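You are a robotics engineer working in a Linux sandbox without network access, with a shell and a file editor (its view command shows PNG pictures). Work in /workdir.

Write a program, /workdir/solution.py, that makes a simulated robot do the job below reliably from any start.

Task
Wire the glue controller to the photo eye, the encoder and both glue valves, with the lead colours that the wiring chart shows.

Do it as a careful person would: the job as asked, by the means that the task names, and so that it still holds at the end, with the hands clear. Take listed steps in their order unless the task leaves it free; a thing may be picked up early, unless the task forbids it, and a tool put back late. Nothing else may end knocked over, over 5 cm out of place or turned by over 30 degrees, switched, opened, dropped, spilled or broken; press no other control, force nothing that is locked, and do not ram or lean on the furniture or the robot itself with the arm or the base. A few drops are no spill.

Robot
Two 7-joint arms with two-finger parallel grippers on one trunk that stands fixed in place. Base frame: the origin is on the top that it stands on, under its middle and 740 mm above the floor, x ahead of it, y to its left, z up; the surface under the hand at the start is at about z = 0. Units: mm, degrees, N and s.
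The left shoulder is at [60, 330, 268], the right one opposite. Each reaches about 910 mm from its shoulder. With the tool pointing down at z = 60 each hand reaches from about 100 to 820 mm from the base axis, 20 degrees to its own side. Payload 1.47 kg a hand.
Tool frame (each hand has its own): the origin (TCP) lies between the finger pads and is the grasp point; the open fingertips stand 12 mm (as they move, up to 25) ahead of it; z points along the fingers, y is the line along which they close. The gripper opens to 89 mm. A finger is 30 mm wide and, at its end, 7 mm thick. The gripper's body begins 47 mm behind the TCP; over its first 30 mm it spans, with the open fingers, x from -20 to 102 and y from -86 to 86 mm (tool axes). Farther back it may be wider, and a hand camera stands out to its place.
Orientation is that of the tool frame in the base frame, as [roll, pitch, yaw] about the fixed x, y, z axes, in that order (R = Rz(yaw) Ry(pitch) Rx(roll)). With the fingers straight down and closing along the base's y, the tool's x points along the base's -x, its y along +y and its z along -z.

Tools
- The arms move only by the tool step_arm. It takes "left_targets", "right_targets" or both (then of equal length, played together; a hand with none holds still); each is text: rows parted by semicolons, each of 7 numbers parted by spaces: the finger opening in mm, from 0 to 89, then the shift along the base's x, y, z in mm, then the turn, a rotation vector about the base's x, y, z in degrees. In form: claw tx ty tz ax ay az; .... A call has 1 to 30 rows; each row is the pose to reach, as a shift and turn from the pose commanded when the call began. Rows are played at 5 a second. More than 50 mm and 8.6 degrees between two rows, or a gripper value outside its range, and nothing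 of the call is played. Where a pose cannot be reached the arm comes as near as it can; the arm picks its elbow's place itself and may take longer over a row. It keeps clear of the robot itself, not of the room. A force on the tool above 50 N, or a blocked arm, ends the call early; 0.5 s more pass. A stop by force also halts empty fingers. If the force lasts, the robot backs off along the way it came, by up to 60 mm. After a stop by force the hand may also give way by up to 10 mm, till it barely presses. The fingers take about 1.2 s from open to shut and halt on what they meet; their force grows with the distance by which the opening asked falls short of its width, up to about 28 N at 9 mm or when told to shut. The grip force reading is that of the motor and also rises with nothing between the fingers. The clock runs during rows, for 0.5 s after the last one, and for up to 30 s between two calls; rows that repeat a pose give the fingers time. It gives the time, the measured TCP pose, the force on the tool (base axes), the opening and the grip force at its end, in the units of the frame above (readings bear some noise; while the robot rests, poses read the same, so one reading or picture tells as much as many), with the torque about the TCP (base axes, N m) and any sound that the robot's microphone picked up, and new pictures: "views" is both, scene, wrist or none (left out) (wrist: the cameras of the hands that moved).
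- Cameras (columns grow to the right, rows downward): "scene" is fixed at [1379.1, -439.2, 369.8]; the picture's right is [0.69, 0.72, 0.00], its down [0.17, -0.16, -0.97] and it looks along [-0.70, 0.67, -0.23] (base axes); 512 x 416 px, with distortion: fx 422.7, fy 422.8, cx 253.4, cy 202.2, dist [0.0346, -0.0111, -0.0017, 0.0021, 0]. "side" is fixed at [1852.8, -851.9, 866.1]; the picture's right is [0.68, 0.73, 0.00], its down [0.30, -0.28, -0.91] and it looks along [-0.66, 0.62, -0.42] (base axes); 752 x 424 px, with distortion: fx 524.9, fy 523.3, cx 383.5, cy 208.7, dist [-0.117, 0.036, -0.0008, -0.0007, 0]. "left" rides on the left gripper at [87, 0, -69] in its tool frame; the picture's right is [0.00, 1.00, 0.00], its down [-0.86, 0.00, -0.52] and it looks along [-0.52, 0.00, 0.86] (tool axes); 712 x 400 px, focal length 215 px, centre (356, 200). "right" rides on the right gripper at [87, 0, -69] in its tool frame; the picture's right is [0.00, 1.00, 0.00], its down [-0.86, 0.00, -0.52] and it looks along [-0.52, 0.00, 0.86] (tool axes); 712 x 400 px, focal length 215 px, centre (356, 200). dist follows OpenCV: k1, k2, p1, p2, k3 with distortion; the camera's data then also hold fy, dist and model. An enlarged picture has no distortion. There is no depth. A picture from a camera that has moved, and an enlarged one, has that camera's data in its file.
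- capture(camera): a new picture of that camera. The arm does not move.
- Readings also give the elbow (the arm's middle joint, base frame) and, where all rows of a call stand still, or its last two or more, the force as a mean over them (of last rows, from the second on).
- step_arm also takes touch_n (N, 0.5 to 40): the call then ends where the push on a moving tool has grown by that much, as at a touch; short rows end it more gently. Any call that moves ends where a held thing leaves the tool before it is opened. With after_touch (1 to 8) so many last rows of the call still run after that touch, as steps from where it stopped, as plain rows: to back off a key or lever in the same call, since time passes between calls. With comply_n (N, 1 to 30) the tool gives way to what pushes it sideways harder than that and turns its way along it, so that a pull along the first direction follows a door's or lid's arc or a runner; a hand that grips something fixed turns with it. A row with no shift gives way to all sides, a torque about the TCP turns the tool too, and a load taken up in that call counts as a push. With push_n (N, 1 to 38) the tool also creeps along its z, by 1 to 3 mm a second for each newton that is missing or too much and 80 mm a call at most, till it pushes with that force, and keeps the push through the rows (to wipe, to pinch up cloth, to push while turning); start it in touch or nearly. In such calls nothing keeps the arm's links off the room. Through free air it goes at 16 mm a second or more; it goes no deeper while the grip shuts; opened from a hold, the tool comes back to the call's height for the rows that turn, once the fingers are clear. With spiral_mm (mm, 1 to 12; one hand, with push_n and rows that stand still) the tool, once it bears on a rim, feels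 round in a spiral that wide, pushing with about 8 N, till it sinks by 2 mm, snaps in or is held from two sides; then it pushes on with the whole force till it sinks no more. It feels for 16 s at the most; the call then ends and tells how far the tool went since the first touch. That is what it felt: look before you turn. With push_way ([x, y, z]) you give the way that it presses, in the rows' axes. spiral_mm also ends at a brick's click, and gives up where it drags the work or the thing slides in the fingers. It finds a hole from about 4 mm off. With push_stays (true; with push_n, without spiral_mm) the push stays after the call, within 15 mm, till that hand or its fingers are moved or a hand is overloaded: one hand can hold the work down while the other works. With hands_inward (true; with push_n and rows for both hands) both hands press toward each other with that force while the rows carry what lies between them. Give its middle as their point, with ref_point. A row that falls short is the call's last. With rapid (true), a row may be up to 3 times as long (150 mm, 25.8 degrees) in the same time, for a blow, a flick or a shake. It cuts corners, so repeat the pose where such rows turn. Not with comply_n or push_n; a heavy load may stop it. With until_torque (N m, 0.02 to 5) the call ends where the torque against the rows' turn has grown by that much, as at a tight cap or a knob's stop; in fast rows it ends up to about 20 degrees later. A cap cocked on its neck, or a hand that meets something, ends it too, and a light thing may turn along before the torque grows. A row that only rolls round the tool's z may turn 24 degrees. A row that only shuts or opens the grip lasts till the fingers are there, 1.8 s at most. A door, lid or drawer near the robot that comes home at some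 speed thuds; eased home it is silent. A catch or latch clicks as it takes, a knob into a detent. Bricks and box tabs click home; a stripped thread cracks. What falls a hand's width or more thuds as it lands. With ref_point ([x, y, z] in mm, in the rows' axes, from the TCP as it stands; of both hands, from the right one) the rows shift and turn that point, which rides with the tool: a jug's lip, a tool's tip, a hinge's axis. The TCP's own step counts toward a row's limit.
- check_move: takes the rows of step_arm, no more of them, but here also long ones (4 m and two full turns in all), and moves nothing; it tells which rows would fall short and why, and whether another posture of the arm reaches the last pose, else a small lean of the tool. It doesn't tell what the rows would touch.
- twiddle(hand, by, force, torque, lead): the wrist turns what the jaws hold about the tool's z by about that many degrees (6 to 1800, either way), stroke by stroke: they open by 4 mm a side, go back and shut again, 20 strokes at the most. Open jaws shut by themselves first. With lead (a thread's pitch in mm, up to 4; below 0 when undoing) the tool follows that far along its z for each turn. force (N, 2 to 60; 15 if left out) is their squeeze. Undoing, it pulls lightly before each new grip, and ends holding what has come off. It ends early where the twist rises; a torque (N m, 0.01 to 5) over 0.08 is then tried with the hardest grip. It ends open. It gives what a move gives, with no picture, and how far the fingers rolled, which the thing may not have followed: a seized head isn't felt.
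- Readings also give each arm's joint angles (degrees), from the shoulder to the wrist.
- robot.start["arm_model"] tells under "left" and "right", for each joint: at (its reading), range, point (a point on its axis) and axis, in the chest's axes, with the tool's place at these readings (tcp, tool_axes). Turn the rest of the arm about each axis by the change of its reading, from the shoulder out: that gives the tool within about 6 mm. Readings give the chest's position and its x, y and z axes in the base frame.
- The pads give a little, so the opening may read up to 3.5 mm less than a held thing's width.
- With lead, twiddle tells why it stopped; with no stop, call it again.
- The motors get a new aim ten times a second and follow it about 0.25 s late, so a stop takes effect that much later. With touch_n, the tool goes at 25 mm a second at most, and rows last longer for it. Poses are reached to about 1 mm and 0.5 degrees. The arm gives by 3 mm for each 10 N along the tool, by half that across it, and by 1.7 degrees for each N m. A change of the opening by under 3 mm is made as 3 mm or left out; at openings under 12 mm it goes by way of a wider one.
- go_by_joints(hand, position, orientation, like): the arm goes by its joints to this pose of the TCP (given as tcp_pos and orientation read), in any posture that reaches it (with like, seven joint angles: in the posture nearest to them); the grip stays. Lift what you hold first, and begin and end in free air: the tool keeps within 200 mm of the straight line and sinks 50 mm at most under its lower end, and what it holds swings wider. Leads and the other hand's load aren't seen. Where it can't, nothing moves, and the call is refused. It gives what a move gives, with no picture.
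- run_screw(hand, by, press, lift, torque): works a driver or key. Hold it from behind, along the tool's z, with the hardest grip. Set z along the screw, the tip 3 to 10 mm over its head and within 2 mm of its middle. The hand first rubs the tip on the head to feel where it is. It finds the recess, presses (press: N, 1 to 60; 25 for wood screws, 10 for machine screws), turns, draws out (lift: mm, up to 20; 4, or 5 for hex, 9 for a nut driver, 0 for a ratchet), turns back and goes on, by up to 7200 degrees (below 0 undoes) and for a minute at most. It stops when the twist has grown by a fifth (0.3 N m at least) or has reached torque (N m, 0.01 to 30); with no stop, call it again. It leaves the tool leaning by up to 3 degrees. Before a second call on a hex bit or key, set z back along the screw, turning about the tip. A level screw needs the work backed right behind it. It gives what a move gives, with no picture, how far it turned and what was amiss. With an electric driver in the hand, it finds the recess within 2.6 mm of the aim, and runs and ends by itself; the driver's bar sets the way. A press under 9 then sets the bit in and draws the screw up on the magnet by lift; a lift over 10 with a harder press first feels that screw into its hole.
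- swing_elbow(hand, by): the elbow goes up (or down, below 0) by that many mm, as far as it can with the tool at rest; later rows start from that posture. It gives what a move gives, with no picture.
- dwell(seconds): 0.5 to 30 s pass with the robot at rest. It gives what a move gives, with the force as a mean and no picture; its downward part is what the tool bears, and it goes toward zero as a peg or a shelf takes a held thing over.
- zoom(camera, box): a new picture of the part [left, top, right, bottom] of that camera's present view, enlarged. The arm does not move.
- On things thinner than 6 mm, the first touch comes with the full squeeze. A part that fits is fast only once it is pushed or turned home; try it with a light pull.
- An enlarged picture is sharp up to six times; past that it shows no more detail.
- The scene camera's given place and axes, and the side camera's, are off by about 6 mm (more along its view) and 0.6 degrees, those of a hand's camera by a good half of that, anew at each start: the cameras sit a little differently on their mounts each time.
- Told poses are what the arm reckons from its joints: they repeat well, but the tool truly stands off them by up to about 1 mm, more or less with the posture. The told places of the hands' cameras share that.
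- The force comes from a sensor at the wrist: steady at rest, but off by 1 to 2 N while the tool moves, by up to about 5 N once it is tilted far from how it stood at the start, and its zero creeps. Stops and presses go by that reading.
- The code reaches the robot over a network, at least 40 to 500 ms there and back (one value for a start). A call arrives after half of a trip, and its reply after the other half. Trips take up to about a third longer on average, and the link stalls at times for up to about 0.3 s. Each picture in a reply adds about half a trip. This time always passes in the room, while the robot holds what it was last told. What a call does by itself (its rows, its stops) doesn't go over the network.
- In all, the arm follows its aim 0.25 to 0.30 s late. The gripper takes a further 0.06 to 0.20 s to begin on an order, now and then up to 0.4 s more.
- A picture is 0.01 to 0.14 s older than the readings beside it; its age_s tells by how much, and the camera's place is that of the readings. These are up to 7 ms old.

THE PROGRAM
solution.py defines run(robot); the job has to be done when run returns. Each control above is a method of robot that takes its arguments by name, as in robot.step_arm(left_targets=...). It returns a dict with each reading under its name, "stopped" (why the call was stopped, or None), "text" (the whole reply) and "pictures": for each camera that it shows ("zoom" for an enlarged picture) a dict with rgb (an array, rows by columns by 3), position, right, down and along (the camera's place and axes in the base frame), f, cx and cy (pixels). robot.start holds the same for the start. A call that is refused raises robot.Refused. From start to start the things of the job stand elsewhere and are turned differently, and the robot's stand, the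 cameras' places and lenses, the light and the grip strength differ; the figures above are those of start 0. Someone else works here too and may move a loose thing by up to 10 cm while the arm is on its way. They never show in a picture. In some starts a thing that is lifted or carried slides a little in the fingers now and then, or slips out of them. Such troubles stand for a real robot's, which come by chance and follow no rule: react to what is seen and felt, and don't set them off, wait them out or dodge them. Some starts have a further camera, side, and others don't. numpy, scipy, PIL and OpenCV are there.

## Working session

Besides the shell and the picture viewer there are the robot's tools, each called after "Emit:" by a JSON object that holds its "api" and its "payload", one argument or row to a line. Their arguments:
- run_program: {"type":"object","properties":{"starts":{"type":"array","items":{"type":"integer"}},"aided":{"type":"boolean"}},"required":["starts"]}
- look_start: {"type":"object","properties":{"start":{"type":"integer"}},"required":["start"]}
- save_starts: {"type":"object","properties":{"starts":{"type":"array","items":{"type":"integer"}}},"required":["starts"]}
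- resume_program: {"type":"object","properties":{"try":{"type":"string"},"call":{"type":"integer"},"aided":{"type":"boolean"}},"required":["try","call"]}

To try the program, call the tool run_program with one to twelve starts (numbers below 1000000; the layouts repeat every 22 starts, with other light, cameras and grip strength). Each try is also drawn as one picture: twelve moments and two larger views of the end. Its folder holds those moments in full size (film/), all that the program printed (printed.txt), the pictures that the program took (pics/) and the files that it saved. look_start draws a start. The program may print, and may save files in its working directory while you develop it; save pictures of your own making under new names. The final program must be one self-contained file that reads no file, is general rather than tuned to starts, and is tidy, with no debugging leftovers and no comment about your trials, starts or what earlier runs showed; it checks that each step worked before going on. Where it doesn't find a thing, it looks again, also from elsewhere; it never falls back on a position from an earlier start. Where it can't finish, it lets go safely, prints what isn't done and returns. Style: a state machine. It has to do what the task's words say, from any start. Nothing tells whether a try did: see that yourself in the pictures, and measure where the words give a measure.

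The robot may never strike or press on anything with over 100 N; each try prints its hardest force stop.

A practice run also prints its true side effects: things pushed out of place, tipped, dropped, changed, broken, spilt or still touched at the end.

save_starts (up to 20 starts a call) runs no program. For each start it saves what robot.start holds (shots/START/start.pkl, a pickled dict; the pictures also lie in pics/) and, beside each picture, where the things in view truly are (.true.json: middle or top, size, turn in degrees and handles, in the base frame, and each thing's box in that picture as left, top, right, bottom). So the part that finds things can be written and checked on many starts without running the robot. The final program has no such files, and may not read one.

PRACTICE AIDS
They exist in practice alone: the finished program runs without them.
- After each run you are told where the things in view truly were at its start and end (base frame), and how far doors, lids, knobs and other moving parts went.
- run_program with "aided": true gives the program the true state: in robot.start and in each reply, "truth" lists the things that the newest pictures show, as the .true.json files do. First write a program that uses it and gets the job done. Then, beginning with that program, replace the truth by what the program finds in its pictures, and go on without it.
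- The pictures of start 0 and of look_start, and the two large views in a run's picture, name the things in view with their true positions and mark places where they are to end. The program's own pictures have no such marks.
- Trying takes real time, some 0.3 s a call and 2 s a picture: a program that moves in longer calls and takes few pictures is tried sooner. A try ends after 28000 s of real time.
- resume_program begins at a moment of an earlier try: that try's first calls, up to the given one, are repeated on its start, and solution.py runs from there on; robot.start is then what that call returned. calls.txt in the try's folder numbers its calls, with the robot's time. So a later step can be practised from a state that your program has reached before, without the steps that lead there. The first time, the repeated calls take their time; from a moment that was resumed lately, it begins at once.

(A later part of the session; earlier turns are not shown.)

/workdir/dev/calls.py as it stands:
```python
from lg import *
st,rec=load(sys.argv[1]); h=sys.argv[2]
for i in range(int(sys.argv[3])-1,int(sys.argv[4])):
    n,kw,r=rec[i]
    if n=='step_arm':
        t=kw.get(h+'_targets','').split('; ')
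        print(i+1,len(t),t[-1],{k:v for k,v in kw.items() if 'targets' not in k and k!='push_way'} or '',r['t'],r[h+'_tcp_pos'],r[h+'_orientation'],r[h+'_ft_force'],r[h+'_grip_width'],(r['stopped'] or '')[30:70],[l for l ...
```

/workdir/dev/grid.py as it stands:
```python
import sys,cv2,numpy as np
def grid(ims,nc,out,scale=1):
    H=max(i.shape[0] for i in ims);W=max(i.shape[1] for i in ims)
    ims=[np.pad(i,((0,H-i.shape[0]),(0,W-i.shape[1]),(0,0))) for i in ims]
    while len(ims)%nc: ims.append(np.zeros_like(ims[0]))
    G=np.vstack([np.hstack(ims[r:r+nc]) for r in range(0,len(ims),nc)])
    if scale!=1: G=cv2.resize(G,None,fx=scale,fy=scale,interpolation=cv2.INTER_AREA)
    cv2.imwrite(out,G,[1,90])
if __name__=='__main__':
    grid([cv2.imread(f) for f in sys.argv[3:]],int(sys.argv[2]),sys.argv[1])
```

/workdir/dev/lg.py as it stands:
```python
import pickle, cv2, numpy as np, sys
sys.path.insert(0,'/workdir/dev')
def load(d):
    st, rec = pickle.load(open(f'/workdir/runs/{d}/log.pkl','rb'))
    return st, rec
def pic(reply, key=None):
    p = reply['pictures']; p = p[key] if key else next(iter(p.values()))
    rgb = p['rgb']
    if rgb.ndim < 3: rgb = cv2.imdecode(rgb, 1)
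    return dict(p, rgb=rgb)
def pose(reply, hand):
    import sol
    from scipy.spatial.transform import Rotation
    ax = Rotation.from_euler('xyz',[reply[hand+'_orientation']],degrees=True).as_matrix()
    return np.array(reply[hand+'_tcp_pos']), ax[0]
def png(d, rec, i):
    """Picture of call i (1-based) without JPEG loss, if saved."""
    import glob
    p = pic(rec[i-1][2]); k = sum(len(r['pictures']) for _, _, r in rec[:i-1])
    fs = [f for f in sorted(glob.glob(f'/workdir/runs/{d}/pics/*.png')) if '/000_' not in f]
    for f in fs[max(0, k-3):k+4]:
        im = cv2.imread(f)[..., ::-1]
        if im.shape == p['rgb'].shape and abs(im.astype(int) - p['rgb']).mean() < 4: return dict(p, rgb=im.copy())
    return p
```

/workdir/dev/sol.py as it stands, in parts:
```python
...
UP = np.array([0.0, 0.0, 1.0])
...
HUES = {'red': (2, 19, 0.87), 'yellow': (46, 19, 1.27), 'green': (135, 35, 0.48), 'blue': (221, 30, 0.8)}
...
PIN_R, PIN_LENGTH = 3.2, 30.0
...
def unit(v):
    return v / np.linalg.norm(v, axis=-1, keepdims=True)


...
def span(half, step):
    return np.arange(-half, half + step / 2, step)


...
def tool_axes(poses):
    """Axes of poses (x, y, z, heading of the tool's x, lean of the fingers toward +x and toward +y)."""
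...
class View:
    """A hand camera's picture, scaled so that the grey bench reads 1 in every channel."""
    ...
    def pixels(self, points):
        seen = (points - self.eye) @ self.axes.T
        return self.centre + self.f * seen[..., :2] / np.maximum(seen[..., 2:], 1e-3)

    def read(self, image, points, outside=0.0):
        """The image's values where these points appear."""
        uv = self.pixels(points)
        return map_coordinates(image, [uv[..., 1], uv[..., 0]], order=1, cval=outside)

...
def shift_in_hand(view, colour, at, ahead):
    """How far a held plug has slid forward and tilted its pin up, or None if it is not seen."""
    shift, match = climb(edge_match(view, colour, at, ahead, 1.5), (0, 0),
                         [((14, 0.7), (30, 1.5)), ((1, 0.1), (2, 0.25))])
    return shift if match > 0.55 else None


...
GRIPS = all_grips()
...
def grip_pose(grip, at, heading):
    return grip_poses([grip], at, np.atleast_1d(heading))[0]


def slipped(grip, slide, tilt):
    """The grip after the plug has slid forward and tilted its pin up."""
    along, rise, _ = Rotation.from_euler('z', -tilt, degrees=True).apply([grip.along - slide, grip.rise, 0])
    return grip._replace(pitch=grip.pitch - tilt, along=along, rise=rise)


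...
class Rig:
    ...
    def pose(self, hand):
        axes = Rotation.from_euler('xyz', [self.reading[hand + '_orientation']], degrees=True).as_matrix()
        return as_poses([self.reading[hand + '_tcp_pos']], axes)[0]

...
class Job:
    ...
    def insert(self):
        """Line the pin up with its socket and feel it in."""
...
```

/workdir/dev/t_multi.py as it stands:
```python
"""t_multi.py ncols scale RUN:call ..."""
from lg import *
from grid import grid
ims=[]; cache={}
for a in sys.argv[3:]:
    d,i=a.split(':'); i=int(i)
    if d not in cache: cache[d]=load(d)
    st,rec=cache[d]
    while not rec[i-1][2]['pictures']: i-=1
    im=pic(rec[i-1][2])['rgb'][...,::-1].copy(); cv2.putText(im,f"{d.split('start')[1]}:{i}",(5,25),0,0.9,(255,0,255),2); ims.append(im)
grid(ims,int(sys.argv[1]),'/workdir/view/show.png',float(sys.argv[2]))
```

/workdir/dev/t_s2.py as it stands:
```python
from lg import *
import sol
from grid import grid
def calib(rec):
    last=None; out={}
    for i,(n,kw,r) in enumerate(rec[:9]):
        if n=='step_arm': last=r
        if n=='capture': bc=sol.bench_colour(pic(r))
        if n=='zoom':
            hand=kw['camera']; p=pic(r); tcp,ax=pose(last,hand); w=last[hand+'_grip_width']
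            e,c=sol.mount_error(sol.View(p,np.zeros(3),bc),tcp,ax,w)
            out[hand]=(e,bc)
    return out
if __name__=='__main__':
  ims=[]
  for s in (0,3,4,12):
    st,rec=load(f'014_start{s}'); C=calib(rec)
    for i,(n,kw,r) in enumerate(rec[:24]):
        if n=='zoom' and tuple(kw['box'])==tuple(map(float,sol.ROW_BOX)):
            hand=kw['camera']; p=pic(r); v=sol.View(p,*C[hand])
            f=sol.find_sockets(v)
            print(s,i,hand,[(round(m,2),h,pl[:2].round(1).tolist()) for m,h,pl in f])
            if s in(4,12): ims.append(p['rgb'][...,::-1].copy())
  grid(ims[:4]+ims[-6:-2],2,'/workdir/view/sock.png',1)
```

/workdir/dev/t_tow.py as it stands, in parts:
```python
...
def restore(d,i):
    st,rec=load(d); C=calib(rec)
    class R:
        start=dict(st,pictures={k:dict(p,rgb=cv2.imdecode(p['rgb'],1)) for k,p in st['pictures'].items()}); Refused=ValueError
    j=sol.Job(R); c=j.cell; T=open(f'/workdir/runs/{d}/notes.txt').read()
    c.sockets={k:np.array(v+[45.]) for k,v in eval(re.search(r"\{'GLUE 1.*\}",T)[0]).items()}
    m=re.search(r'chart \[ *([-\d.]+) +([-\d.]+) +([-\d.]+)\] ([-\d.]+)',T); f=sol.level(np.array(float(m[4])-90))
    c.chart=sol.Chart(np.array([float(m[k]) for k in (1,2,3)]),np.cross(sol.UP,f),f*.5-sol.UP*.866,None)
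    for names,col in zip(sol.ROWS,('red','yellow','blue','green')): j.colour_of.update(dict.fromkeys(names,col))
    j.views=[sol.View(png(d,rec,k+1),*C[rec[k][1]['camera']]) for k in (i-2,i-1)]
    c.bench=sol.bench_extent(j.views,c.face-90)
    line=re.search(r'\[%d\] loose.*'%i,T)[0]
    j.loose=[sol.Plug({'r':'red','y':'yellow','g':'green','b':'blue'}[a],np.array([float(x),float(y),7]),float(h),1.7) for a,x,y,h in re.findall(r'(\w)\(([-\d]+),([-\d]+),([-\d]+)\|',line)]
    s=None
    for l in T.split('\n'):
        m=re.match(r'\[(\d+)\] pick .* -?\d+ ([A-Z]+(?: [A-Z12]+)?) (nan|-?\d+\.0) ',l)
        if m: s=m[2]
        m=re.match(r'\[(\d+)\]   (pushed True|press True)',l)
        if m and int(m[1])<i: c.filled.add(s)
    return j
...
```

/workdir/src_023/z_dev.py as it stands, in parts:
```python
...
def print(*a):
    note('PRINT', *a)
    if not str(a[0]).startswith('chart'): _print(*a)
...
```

View /workdir/view/show.png

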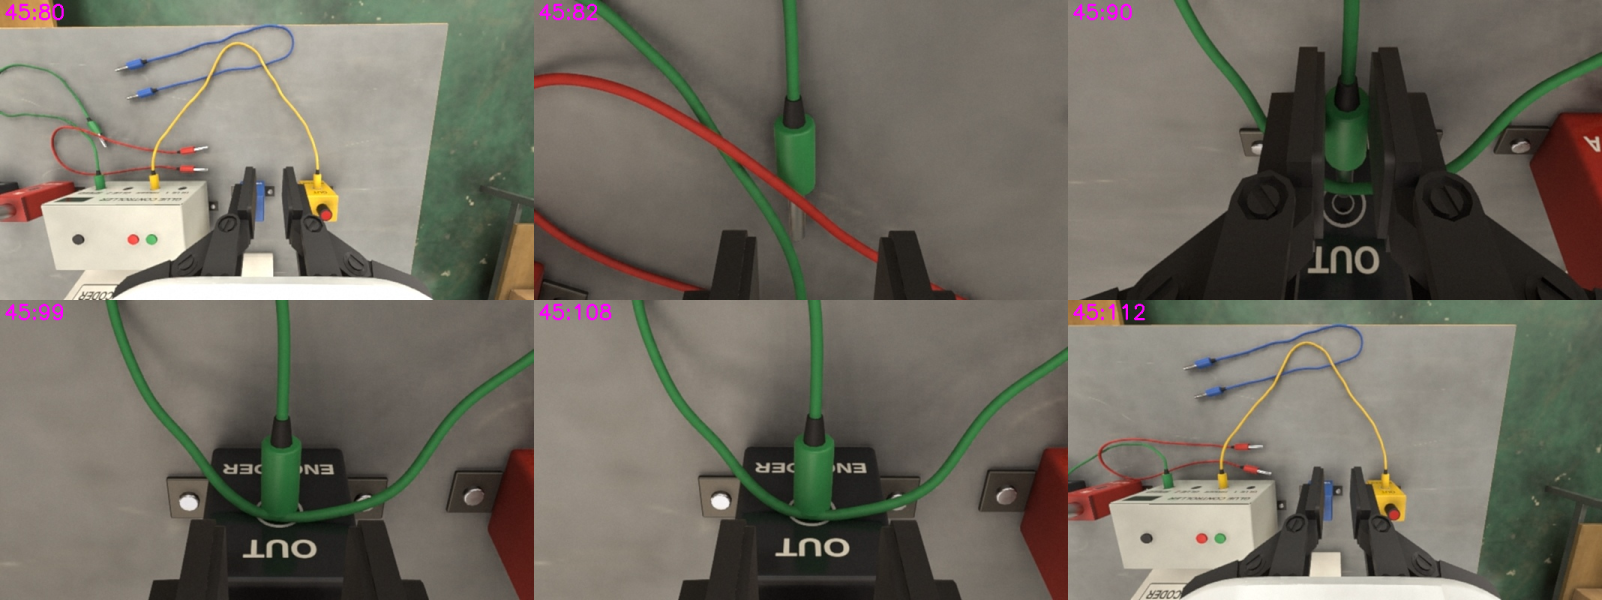

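```bash
cd /workdir; grep -H -e '  press ' -e 'pushed False' runs/01[58]_start*/notes.txt runs/02[34]_start*/notes.txt | cut -c6-130 | grep -v '^015' | awk '{print $1,$2,$3,$4,$5}' | column -c 200; cat > dev/t_pin.py <<'E'
from lg import *
import sol,re,glob,os
from sol import *
from t_s2 import calib
from grid import grid
ims=[];n=0;snaps=Counter();vals=[]
for d in sorted(glob.glob('/workdir/runs/02[34]_start*')):
    d=os.path.basename(d); st,rec=load(d); C=calib(rec)
    for nm,kw,r in rec:
        for l in r['text'].split('\n'):
            if 'heard' in l: snaps[l,kw.get('push_n'),kw.get('touch_n')]+=1
    for l in open(f'/workdir/runs/{d}/notes.txt'):
        m=re.match(r'\[(\d+)\] pick (\w+) (\w+) \[.*\] (-?\d+) .* \((.*)\) [\d.]+$',l)
        if m:
            hand,c=m[2],m[3]; g=eval(m[5]); held=[x for x in GRIPS if x[:4]==g][0]
        m=re.match(r'\[(\d+)\]   in hand \[(.*)\]',l)
        if m:
            i=int(m[1]); p=pic(rec[i-1][2]); v=View(p,*C[hand])
            j=i-1
            while hand+'_tcp_pos' not in rec[j][2]: j-=1
            tcp,ax=pose(rec[j][2],hand)
            def hp(held):
                own=grip_pose(held,np.zeros(3),0); turn=ax@tool_axes(own)[0].T
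                return tcp-turn@own[:3],turn[:,0]
            s=shift_in_hand(v,c,*hp(held))
            if s is None: continue
            held=slipped(held,*s); at,ahead=hp(held)
            if at[0]<605: continue
            n+=1
            pts=at+np.arange(19,46,0.5)[:,None]*ahead+PIN_R*UP
            r=v.read(v.tint[c],pts); k=(r>0.6).sum(); vals.append(k)
            if k>0:
                im=p['rgb'][...,::-1].copy()
                for q in v.pixels(pts[[0,-1]]): cv2.circle(im,tuple(int(x) for x in q),4,(255,0,255),-1)
                cv2.putText(im,f"{d[1:3]}.{d[9:]}:{i} {k} {np.flatnonzero(r>.6)[0]}",(5,35),0,1.2,(255,0,255),3); ims.append(im)
print(n,len(ims),snaps,np.bincount(vals))
if ims: grid(ims[:18],6,'/workdir/view/show.png',0.4)
E
python3 dev/t_pin.py
```

```text
bash: column: command not found
Traceback (most recent call last):
  File "/workdir/dev/t_pin.py", line 18, in <module>
    i=int(m[1]); p=pic(rec[i-1][2]); v=View(p,*C[hand])
                                               ~^^^^^^
KeyError: 'right'
```

View /workdir/view/show.png

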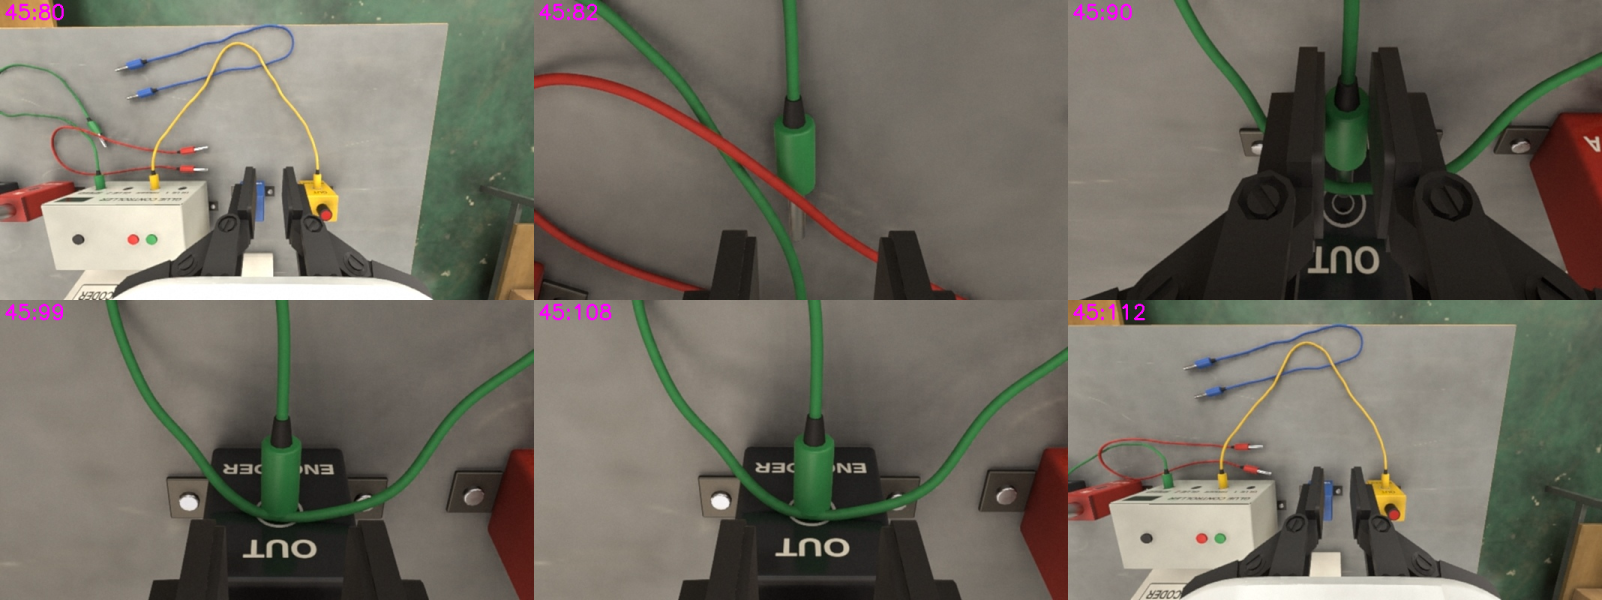

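```bash
cd /workdir; grep -H -e '  press ' runs/018_start*/notes.txt runs/02[34]_start*/notes.txt | awk '{print substr($1,6,11),$2,$3,$4}' | paste - - -; grep mount runs/02[34]*/notes.txt | awk '{print $NF}' | sort -n | head -5 | xargs; grep -c mount runs/02[34]*/notes.txt | grep -v ':2'; python3 - <<'E'
s=open('/workdir/dev/t_s2.py').read()
s=s.replace("enumerate(rec[:9])","enumerate(rec[:22])").replace("if n=='zoom':\n            hand","if n=='zoom' and kw['box'][0]==276:\n            hand")
open('/workdir/dev/t_s2.py','w').write(s)
E
python3 dev/t_pin.py
```

```text
018_start27 press True [36.8	018_start33 press True [36.5	023_start23 press True [35.6
023_start29 press True [37.3	023_start34 press True [34.4	023_start34 press True [33.8
023_start37 press True [36.5	023_start38 press True [36.7	023_start42 press True [34.
023_start46 press True [30.5	023_start55 press True [35.2	023_start55 press True [35.8
024_start28 press True [33.9	024_start28 press True [32.2	024_start29 press True [37.
024_start45 press False [34.1	024_start49 press False [36.1	024_start49 press True [36.2
024_start50 press True [34.3	024_start51 press True [34.2	024_start58 press True [33.8
024_start61 press True [35.7		
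0.35 0.35 0.36 0.36 0.36
198 184 Counter({('heard: snap', 34, None): 170, ('heard: snap', 38, None): 18, ('heard: snap', None, 1): 1}) [14 13 47 65 33 16  5  1  2  1  0  0  0  1]
```

View /workdir/view/show.png

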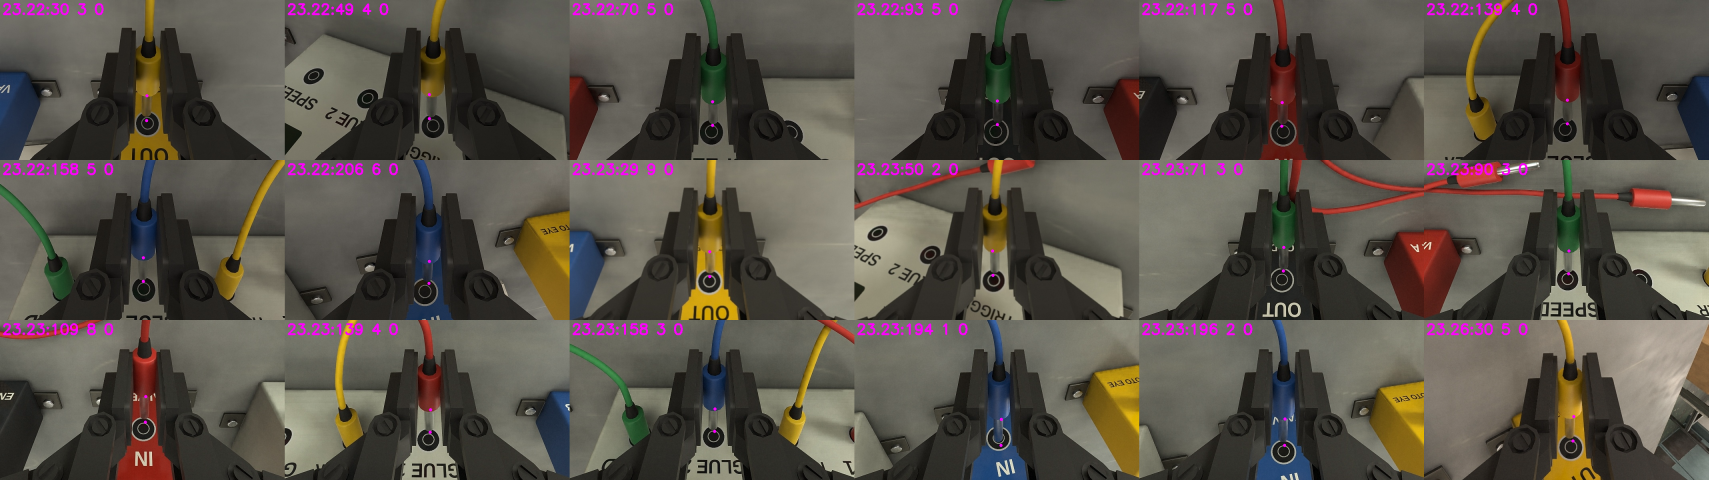

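```bash
cd /workdir; grep -B6 -A3 'press False' runs/024_start49/notes.txt | cut -c1-150; sed -i 's/np.arange(19,46,0.5)/np.arange(24,46,0.5)/' dev/t_pin.py; python3 dev/t_pin.py; grep -h 'pushed' runs/02[34]*/notes.txt | awk '{print $3}' | sort | uniq -c; grep -h -B1 'pushed False' runs/02[34]*/notes.txt | grep -v 'half in' | grep -A1 felt | cut -c1-100
```

```text
[135]   in hand [0.8 0.2]
[135]   socket [-0.5 -2.1] 0.89
[137]   felt 19.8 [ 2.5  0.5 -2.4]
[139]   pushed False -2.9 [37.8 -2.1  1.5] 13.7 [-0.6  0.3 -2.5 -0.   1.4 -0.7]
[144] inspect GLUE 1 3.600000000000108 0.19
[147]   on boot 6.1 [0.2 0.5 0.4]
[148]   press False [36.1  0.7  1.2] 7.6 [-12.1   1.2   3.9   1.7   8.7  -1.5]
[153] inspect GLUE 1 1.600000000000115 0.15
[156] loose 2 b(801,46,69|1.7) b(748,46,65|1.5)
[158] pick left blue [745.5  43.3   7. ] 66 VALVE B 0.0 (0, -8, False, 14.0) 3.3
198 6 Counter({('heard: snap', 34, None): 170, ('heard: snap', 38, None): 18, ('heard: snap', None, 1): 1}) [192   0   1   0   0   2   2   1]
     20 False
    170 True
[92]   felt 21.6 [ 6.1  0.1 -1.6]
[94]   pushed False -4.4 [31.5  0.3  1.4] 13.7 [-1.6 -1.1  1.3 -0.4  4.3  0.4]
--
[137]   felt 19.8 [ 2.5  0.5 -2.4]
[139]   pushed False -2.9 [37.8 -2.1  1.5] 13.7 [-0.6  0.3 -2.5 -0.   1.4 -0.7]
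```

View /workdir/view/show.png

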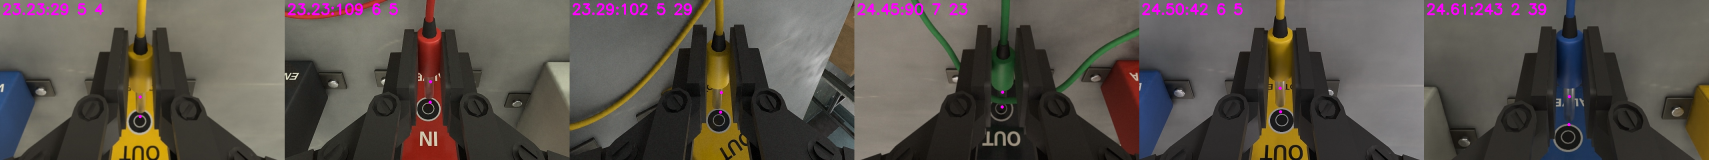

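```bash
cd /workdir; python3 - <<'E'
s=open('dev/t_pin.py').read()
s=s.replace("r=v.read(v.tint[c],pts); k=(r>0.6).sum(); vals.append(k)","""side=unit(np.cross(v.eye-at,ahead)); R=np.array([v.read(v.tint[c],pts+o*side) for o in (-2,-1,0,1,2)]); r=R.min(0); k=(r>0.6).sum(); vals.append(k)
            if (R[2]>0.6).any(): print(d,i,k,(R[2]>0.6).sum(),(r>0.9).sum(),r.max().round(2), (v.read(v.chroma,pts)/HUES[c][2])[R[2]>0.6].max().round(2))""")
open('dev/t_pin.py','w').write(s)
E
python3 dev/t_pin.py
```

```text
023_start23 29 0 5 0 0.53 0.56
023_start23 109 0 6 0 0.34 0.56
023_start29 102 0 5 0 0.05 0.59
024_start45 90 7 7 0 0.75 0.63
024_start50 42 0 6 0 0.57 0.58
024_start61 243 2 2 0 0.71 0.61
198 2 Counter({('heard: snap', 34, None): 170, ('heard: snap', 38, None): 18, ('heard: snap', None, 1): 1}) [196   0   1   0   0   0   0   1]
```

```bash
cd /workdir; python3 - <<'E'
s=open('dev/t_pin.py').read()
a=s.index("            if (R[2]>0.6).any(): print"); b=s.index("\n",a)
s=s[:a]+"""            sat=v.chroma/(v.value+1e-3); own=np.median(v.read(sat,at+span(8,1)[:,None]*ahead+7*UP))
            S=np.array([v.read(sat*(v.hue[c]>0.5),pts+o*side) for o in (-2,0,2)]).min(0)/own; top=np.sort(S)[-5]
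            if top>0.6: print(d,i,c,round(own,2),round(top,2))"""+s[b:]
open('dev/t_pin.py','w').write(s)
E
python3 dev/t_pin.py
```

```text
023_start22 30 yellow 0.78 0.63
023_start22 206 blue 0.64 0.63
023_start23 29 yellow 0.76 0.71
023_start23 196 blue 0.65 0.63
023_start26 30 yellow 0.74 0.63
023_start28 148 red 0.61 0.67
023_start37 50 yellow 0.77 0.65
023_start38 29 yellow 0.92 0.72
023_start42 60 yellow 0.7 0.71
023_start46 42 yellow 0.7 0.68
024_start28 44 yellow 0.77 0.69
024_start44 107 red 0.62 0.62
024_start45 31 yellow 0.73 0.66
024_start45 90 green 0.43 1.26
024_start45 184 red 0.57 0.81
024_start45 186 red 0.65 0.68
024_start49 109 red 0.54 0.72
024_start50 42 yellow 0.82 0.67
024_start50 162 red 0.58 0.66
024_start51 46 yellow 0.78 0.65
024_start51 127 red 0.61 0.61
024_start58 27 yellow 0.75 0.65
024_start61 27 yellow 0.78 0.65
024_start61 243 blue 0.67 0.7
198 2 Counter({('heard: snap', 34, None): 170, ('heard: snap', 38, None): 18, ('heard: snap', None, 1): 1}) [196   0   1   0   0   0   0   1]
```

```bash
cd /workdir; for a in "53 right 20 24" "61 left 131 133" "61 right 215 218" "61 right 283 287" "47 left 62 66" "61 right 299 303"; do set -- $a; echo == $a; python3 dev/calls.py 024_start$1 $2 $3 $4 | cut -c1-175; done; python3 dev/t_multi.py 3 0.7 024_start53:19 024_start61:130 024_start61:214 024_start61:282 024_start47:61 024_start61:208
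```

```text
== 53 right 20 24
20 1 26.00 -8.41 2.88 -35.63 -1.27 -3.79 1.00  26.3 [626.7, 78.0, 71.2] [-179.8, 4.0, -107.8] [0.1, 0.1, 0.1] 25.7  
21 1 26.00 0.56 1.72 -25.94 0.00 0.00 0.00  27.1 [628.7, 79.4, 46.2] [-180.0, 4.0, -107.8] [1.9, 0.4, 0.3] 25.1  
22 1 26.00 -1.79 0.46 -1.43 -0.00 0.00 -0.20  27.9 [628.3, 79.1, 46.0] [179.9, 3.9, -108.1] [5.8, 1.2, 1.3] 24.8  
23 1 26.00 -1.39 0.76 -1.23 0.06 -0.13 0.09  28.8 [627.9, 79.1, 45.7] [179.8, 3.9, -108.2] [8.6, 0.9, 1.8] 24.3  
24 4 26.00 0.41 1.26 -17.45 0.00 0.00 0.00 {'touch_n': 6} 29.8 [628.2, 79.9, 44.1] [179.7, 4.2, -108.1] [1.8, 0.0, -1.2] 25.1  the force on the tool changed by as muc 
== 61 left 131 133
131 1 26.00 -1.07 -1.83 -34.91 0.00 -0.00 -0.00  232.8 [775.1, 228.3, 71.6] [-179.9, 4.1, 117.0] [-0.8, 0.5, -0.5] 25.7  
132 1 26.00 0.82 -1.62 -25.94 0.00 0.00 0.00  233.9 [775.8, 227.1, 45.0] [-179.9, 4.0, 117.0] [0.3, 0.1, -0.1] 25.7  
133 4 26.00 0.60 -1.18 -17.45 0.00 0.00 0.00 {'touch_n': 6} 235.4 [778.0, 224.5, 32.0] [179.9, 4.3, 116.9] [0.0, -0.1, 0.0] 25.7  
== 61 right 215 218
215 1 26.00 5.63 8.13 -33.72 0.00 0.00 0.00  372.2 [764.8, -30.5, 74.2] [-167.7, 10.0, -79.2] [-0.4, -1.1, 0.2] 25.7  
216 1 26.00 4.55 5.29 -25.05 0.00 0.00 0.00  373.1 [769.1, -23.8, 50.0] [-167.6, 10.0, -79.2] [-0.3, -0.6, 0.6] 25.7  
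217 1 26.00 -0.54 -2.22 -2.27 -0.26 0.17 0.34  374.0 [768.5, -26.6, 47.4] [-168.1, 9.7, -78.7] [-0.4, -1.0, -0.5] 25.7  
218 4 26.00 3.33 3.87 -15.55 0.00 0.00 0.00 {'touch_n': 6} 376.3 [771.3, -19.6, 60.9] [-167.1, 10.2, -78.4] [-0.6, -1.0, 0.3] 25.7  the arm was blocked (upper arm on somet 
== 61 right 283 287
283 1 26.00 2.15 1.79 -34.83 -0.00 -0.00 2.00  490.1 [712.9, -34.4, 70.9] [-176.0, 4.1, -72.8] [0.1, -1.4, -0.2] 26.5  
284 1 26.00 1.20 2.26 -25.87 0.00 0.00 0.00  491.2 [714.4, -33.8, 45.9] [-176.0, 4.1, -72.8] [-0.1, -1.2, 0.2] 26.5  
285 1 26.00 0.15 2.07 -0.26 -0.10 -0.04 0.08  492.1 [714.4, -33.7, 46.0] [-176.0, 4.1, -72.7] [-0.1, -1.3, 0.2] 26.5  
286 1 26.00 0.15 1.97 -0.36 -0.10 -0.04 -0.02  493.0 [714.2, -32.4, 44.8] [-176.0, 4.1, -73.3] [-0.2, -1.5, 0.6] 26.5  
287 4 26.00 0.88 1.65 -16.99 0.00 0.00 0.00 {'touch_n': 6} 494.3 [714.2, -31.8, 35.9] [-176.0, 4.1, -73.2] [0.3, -1.3, 0.2] 26.5  
== 47 left 62 66
62 1 26.00 -13.74 -5.06 -32.81 0.00 0.00 0.00  109.1 [622.9, 327.0, 73.0] [-160.1, 3.8, 106.3] [0.3, 0.1, 0.6] 25.5  
63 1 26.00 -0.84 -0.47 -1.78 -0.00 0.15 0.06  110.7 [621.9, 326.4, 69.7] [-160.0, 3.8, 106.3] [0.0, -0.3, 0.0] 25.5  
64 1 26.00 -8.10 -4.05 -24.37 -0.00 -0.00 -0.00  111.6 [612.8, 322.2, 45.0] [-160.0, 3.8, 106.3] [0.1, -0.3, 0.1] 25.5  
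65 1 26.00 1.16 0.29 1.85 0.03 0.05 0.07  112.4 [614.4, 322.3, 47.0] [-160.0, 3.8, 106.3] [0.1, -0.1, 0.2] 25.5  
66 4 26.00 -5.92 -2.96 -14.26 0.00 0.00 0.00 {'touch_n': 6} 114.0 [609.6, 320.1, 34.1] [-159.9, 3.8, 106.3] [0.3, -0.2, 0.1] 25.5 the force on the tool changed by as much 
== 61 right 299 303
299 1 0.00 0.00 0.00 0.00 0.00 0.00 0.00  510.8 [712.7, -31.7, 28.4] [-168.0, 3.8, -72.2] [-0.1, -1.4, 0.1] 13.5  
300 4 0.00 -14.24 -10.19 78.06 0.00 0.00 0.00 {'touch_n': 12} 514.7 [697.9, -42.0, 106.4] [-168.0, 3.9, -72.2] [-0.3, -1.4, -0.4] 13.5  
301 15 0.00 -61.53 207.52 -42.67 17.21 -12.73 72.21 {'touch_n': 12} 522.1 [655.9, 97.4, 103.2] [-157.5, 8.4, -21.2] [0.0, -1.1, 0.0] 13.5  
302 5 0.00 -19.14 68.67 -39.65 8.61 -6.55 22.27 {'touch_n': 12} 523.0 [654.8, 99.4, 101.6] [-157.0, 8.3, -20.1] [0.2, -1.4, 0.2] 13.5  
303 4 0.00 -18.04 66.67 -38.05 8.19 -6.28 21.24 {'touch_n': 12} 523.9 [653.7, 101.7, 100.5] [-156.5, 8.2, -19.5] [0.0, -1.3, -0.2] 13.5  
```

View /workdir/view/show.png

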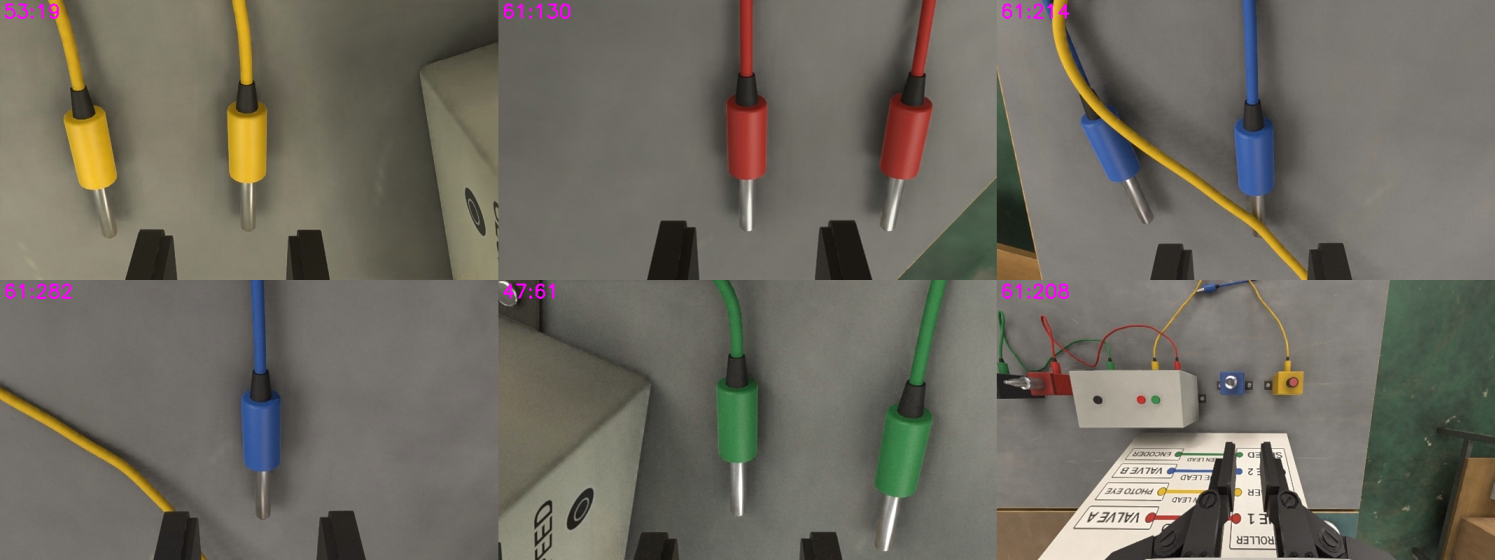

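```bash
cd /workdir; python3 - <<'E'
import sys,glob,os; sys.path.insert(0,'dev')
from lg import *
from collections import Counter
st,rec=load('024_start61')
for i in (133,218,287,301,302):
    r=rec[i-1][2]; h='left' if 'left_targets' in rec[i-1][1] else 'right'; print(i,r['stopped'],r[h+'_joint angles'],r[h+'_elbow']); print('   ',[l for l in r['text'].split('\n') if not l.startswith(('left_','right_','chest','t:'))])
print([l for l in open('runs/024_start61/notes.txt') if ' chart [' in l or 'mount' in l])
c=Counter()
for d in sorted(glob.glob('runs/02[34]_start*')+glob.glob('runs/018_start*')):
    st,rec=load(os.path.basename(d))
    for i,(n,kw,r) in enumerate(rec):
        if r.get('stopped') and 'blocked' in r['stopped']: print(d,i+1,r['stopped'][:120])
E
```

```text
133 None [-157.6, -75.2, 135.0, 40.2, 49.0, 74.2, 110.2] [345.0, 253.0, 307.1]
    ["left joints allow a turn about the tool's z of: [290.0, -60.0]", 'the left upper arm leant on something, up to 23 N']
218 stopped in row 4 (right hand): the arm was blocked (upper arm on something outside); the commanded pose is now the measured one [33.7, 73.4, -35.9, 38.7, 46.9, 62.2, 86.7] [321.0, -192.9, 310.9]
    ["right joints allow a turn about the tool's z of: [90.0, -270.0]", 'the right upper arm leant on something, up to 56 N', 'hardest press of base, trunk or arm so far: 56 N', 'stops so far: 1', 'stopped in row 4 (right hand): the arm was blocked (upper arm on something outside); the commanded pose is now the measured one']
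287 None [175.7, -90.1, -88.4, 50.3, -89.5, 85.7, 119.2] [356.0, -299.9, 269.0]
    ['right hand out of reach, approached as far as the arm can: row 3 (row 3: joint 1 at its end (1 is at the shoulder); short by 4.0 mm and 0.0 degrees)', "right joints allow a turn about the tool's z of: [50.0, -290.0]", 'hardest press of base, trunk or arm so far: 56 N', 'stops so far: 1']
301 None [175.2, -85.0, -91.9, 61.3, -71.6, 70.5, 77.2] [354.9, -302.0, 292.0]
    ['right hand out of reach, approached as far as the arm can: row 9 (row 9: joint 1 at its end (1 is at the shoulder); short by 5.0 mm and 1.0 degrees)', "right joints allow a turn about the tool's z of: [100.0, -250.0]", 'hardest press of base, trunk or arm so far: 56 N', 'stops so far: 1']
302 None [175.2, -85.4, -91.8, 61.5, -71.6, 70.1, 76.2] [356.0, -301.9, 290.0]
    ['right hand out of reach, approached as far as the arm can: row 1 (row 1: joint 1 at its end (1 is at the shoulder); short by 13.0 mm and 4.0 degrees)', "right joints allow a turn about the tool's z of: [100.0, -250.0]", 'hardest press of base, trunk or arm so far: 56 N', 'stops so far: 1']
['[6] mount left [-2.  -0.7  6.8] 0.43\n', '[8] mount right [-3.1 -4.4  1.5] 0.46\n', '[11] chart [262.  -2. 265.] 90.0\n']
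runs/024_start61 218 stopped in row 4 (right hand): the arm was blocked (upper arm on something outside); the commanded pose is now the measu
```

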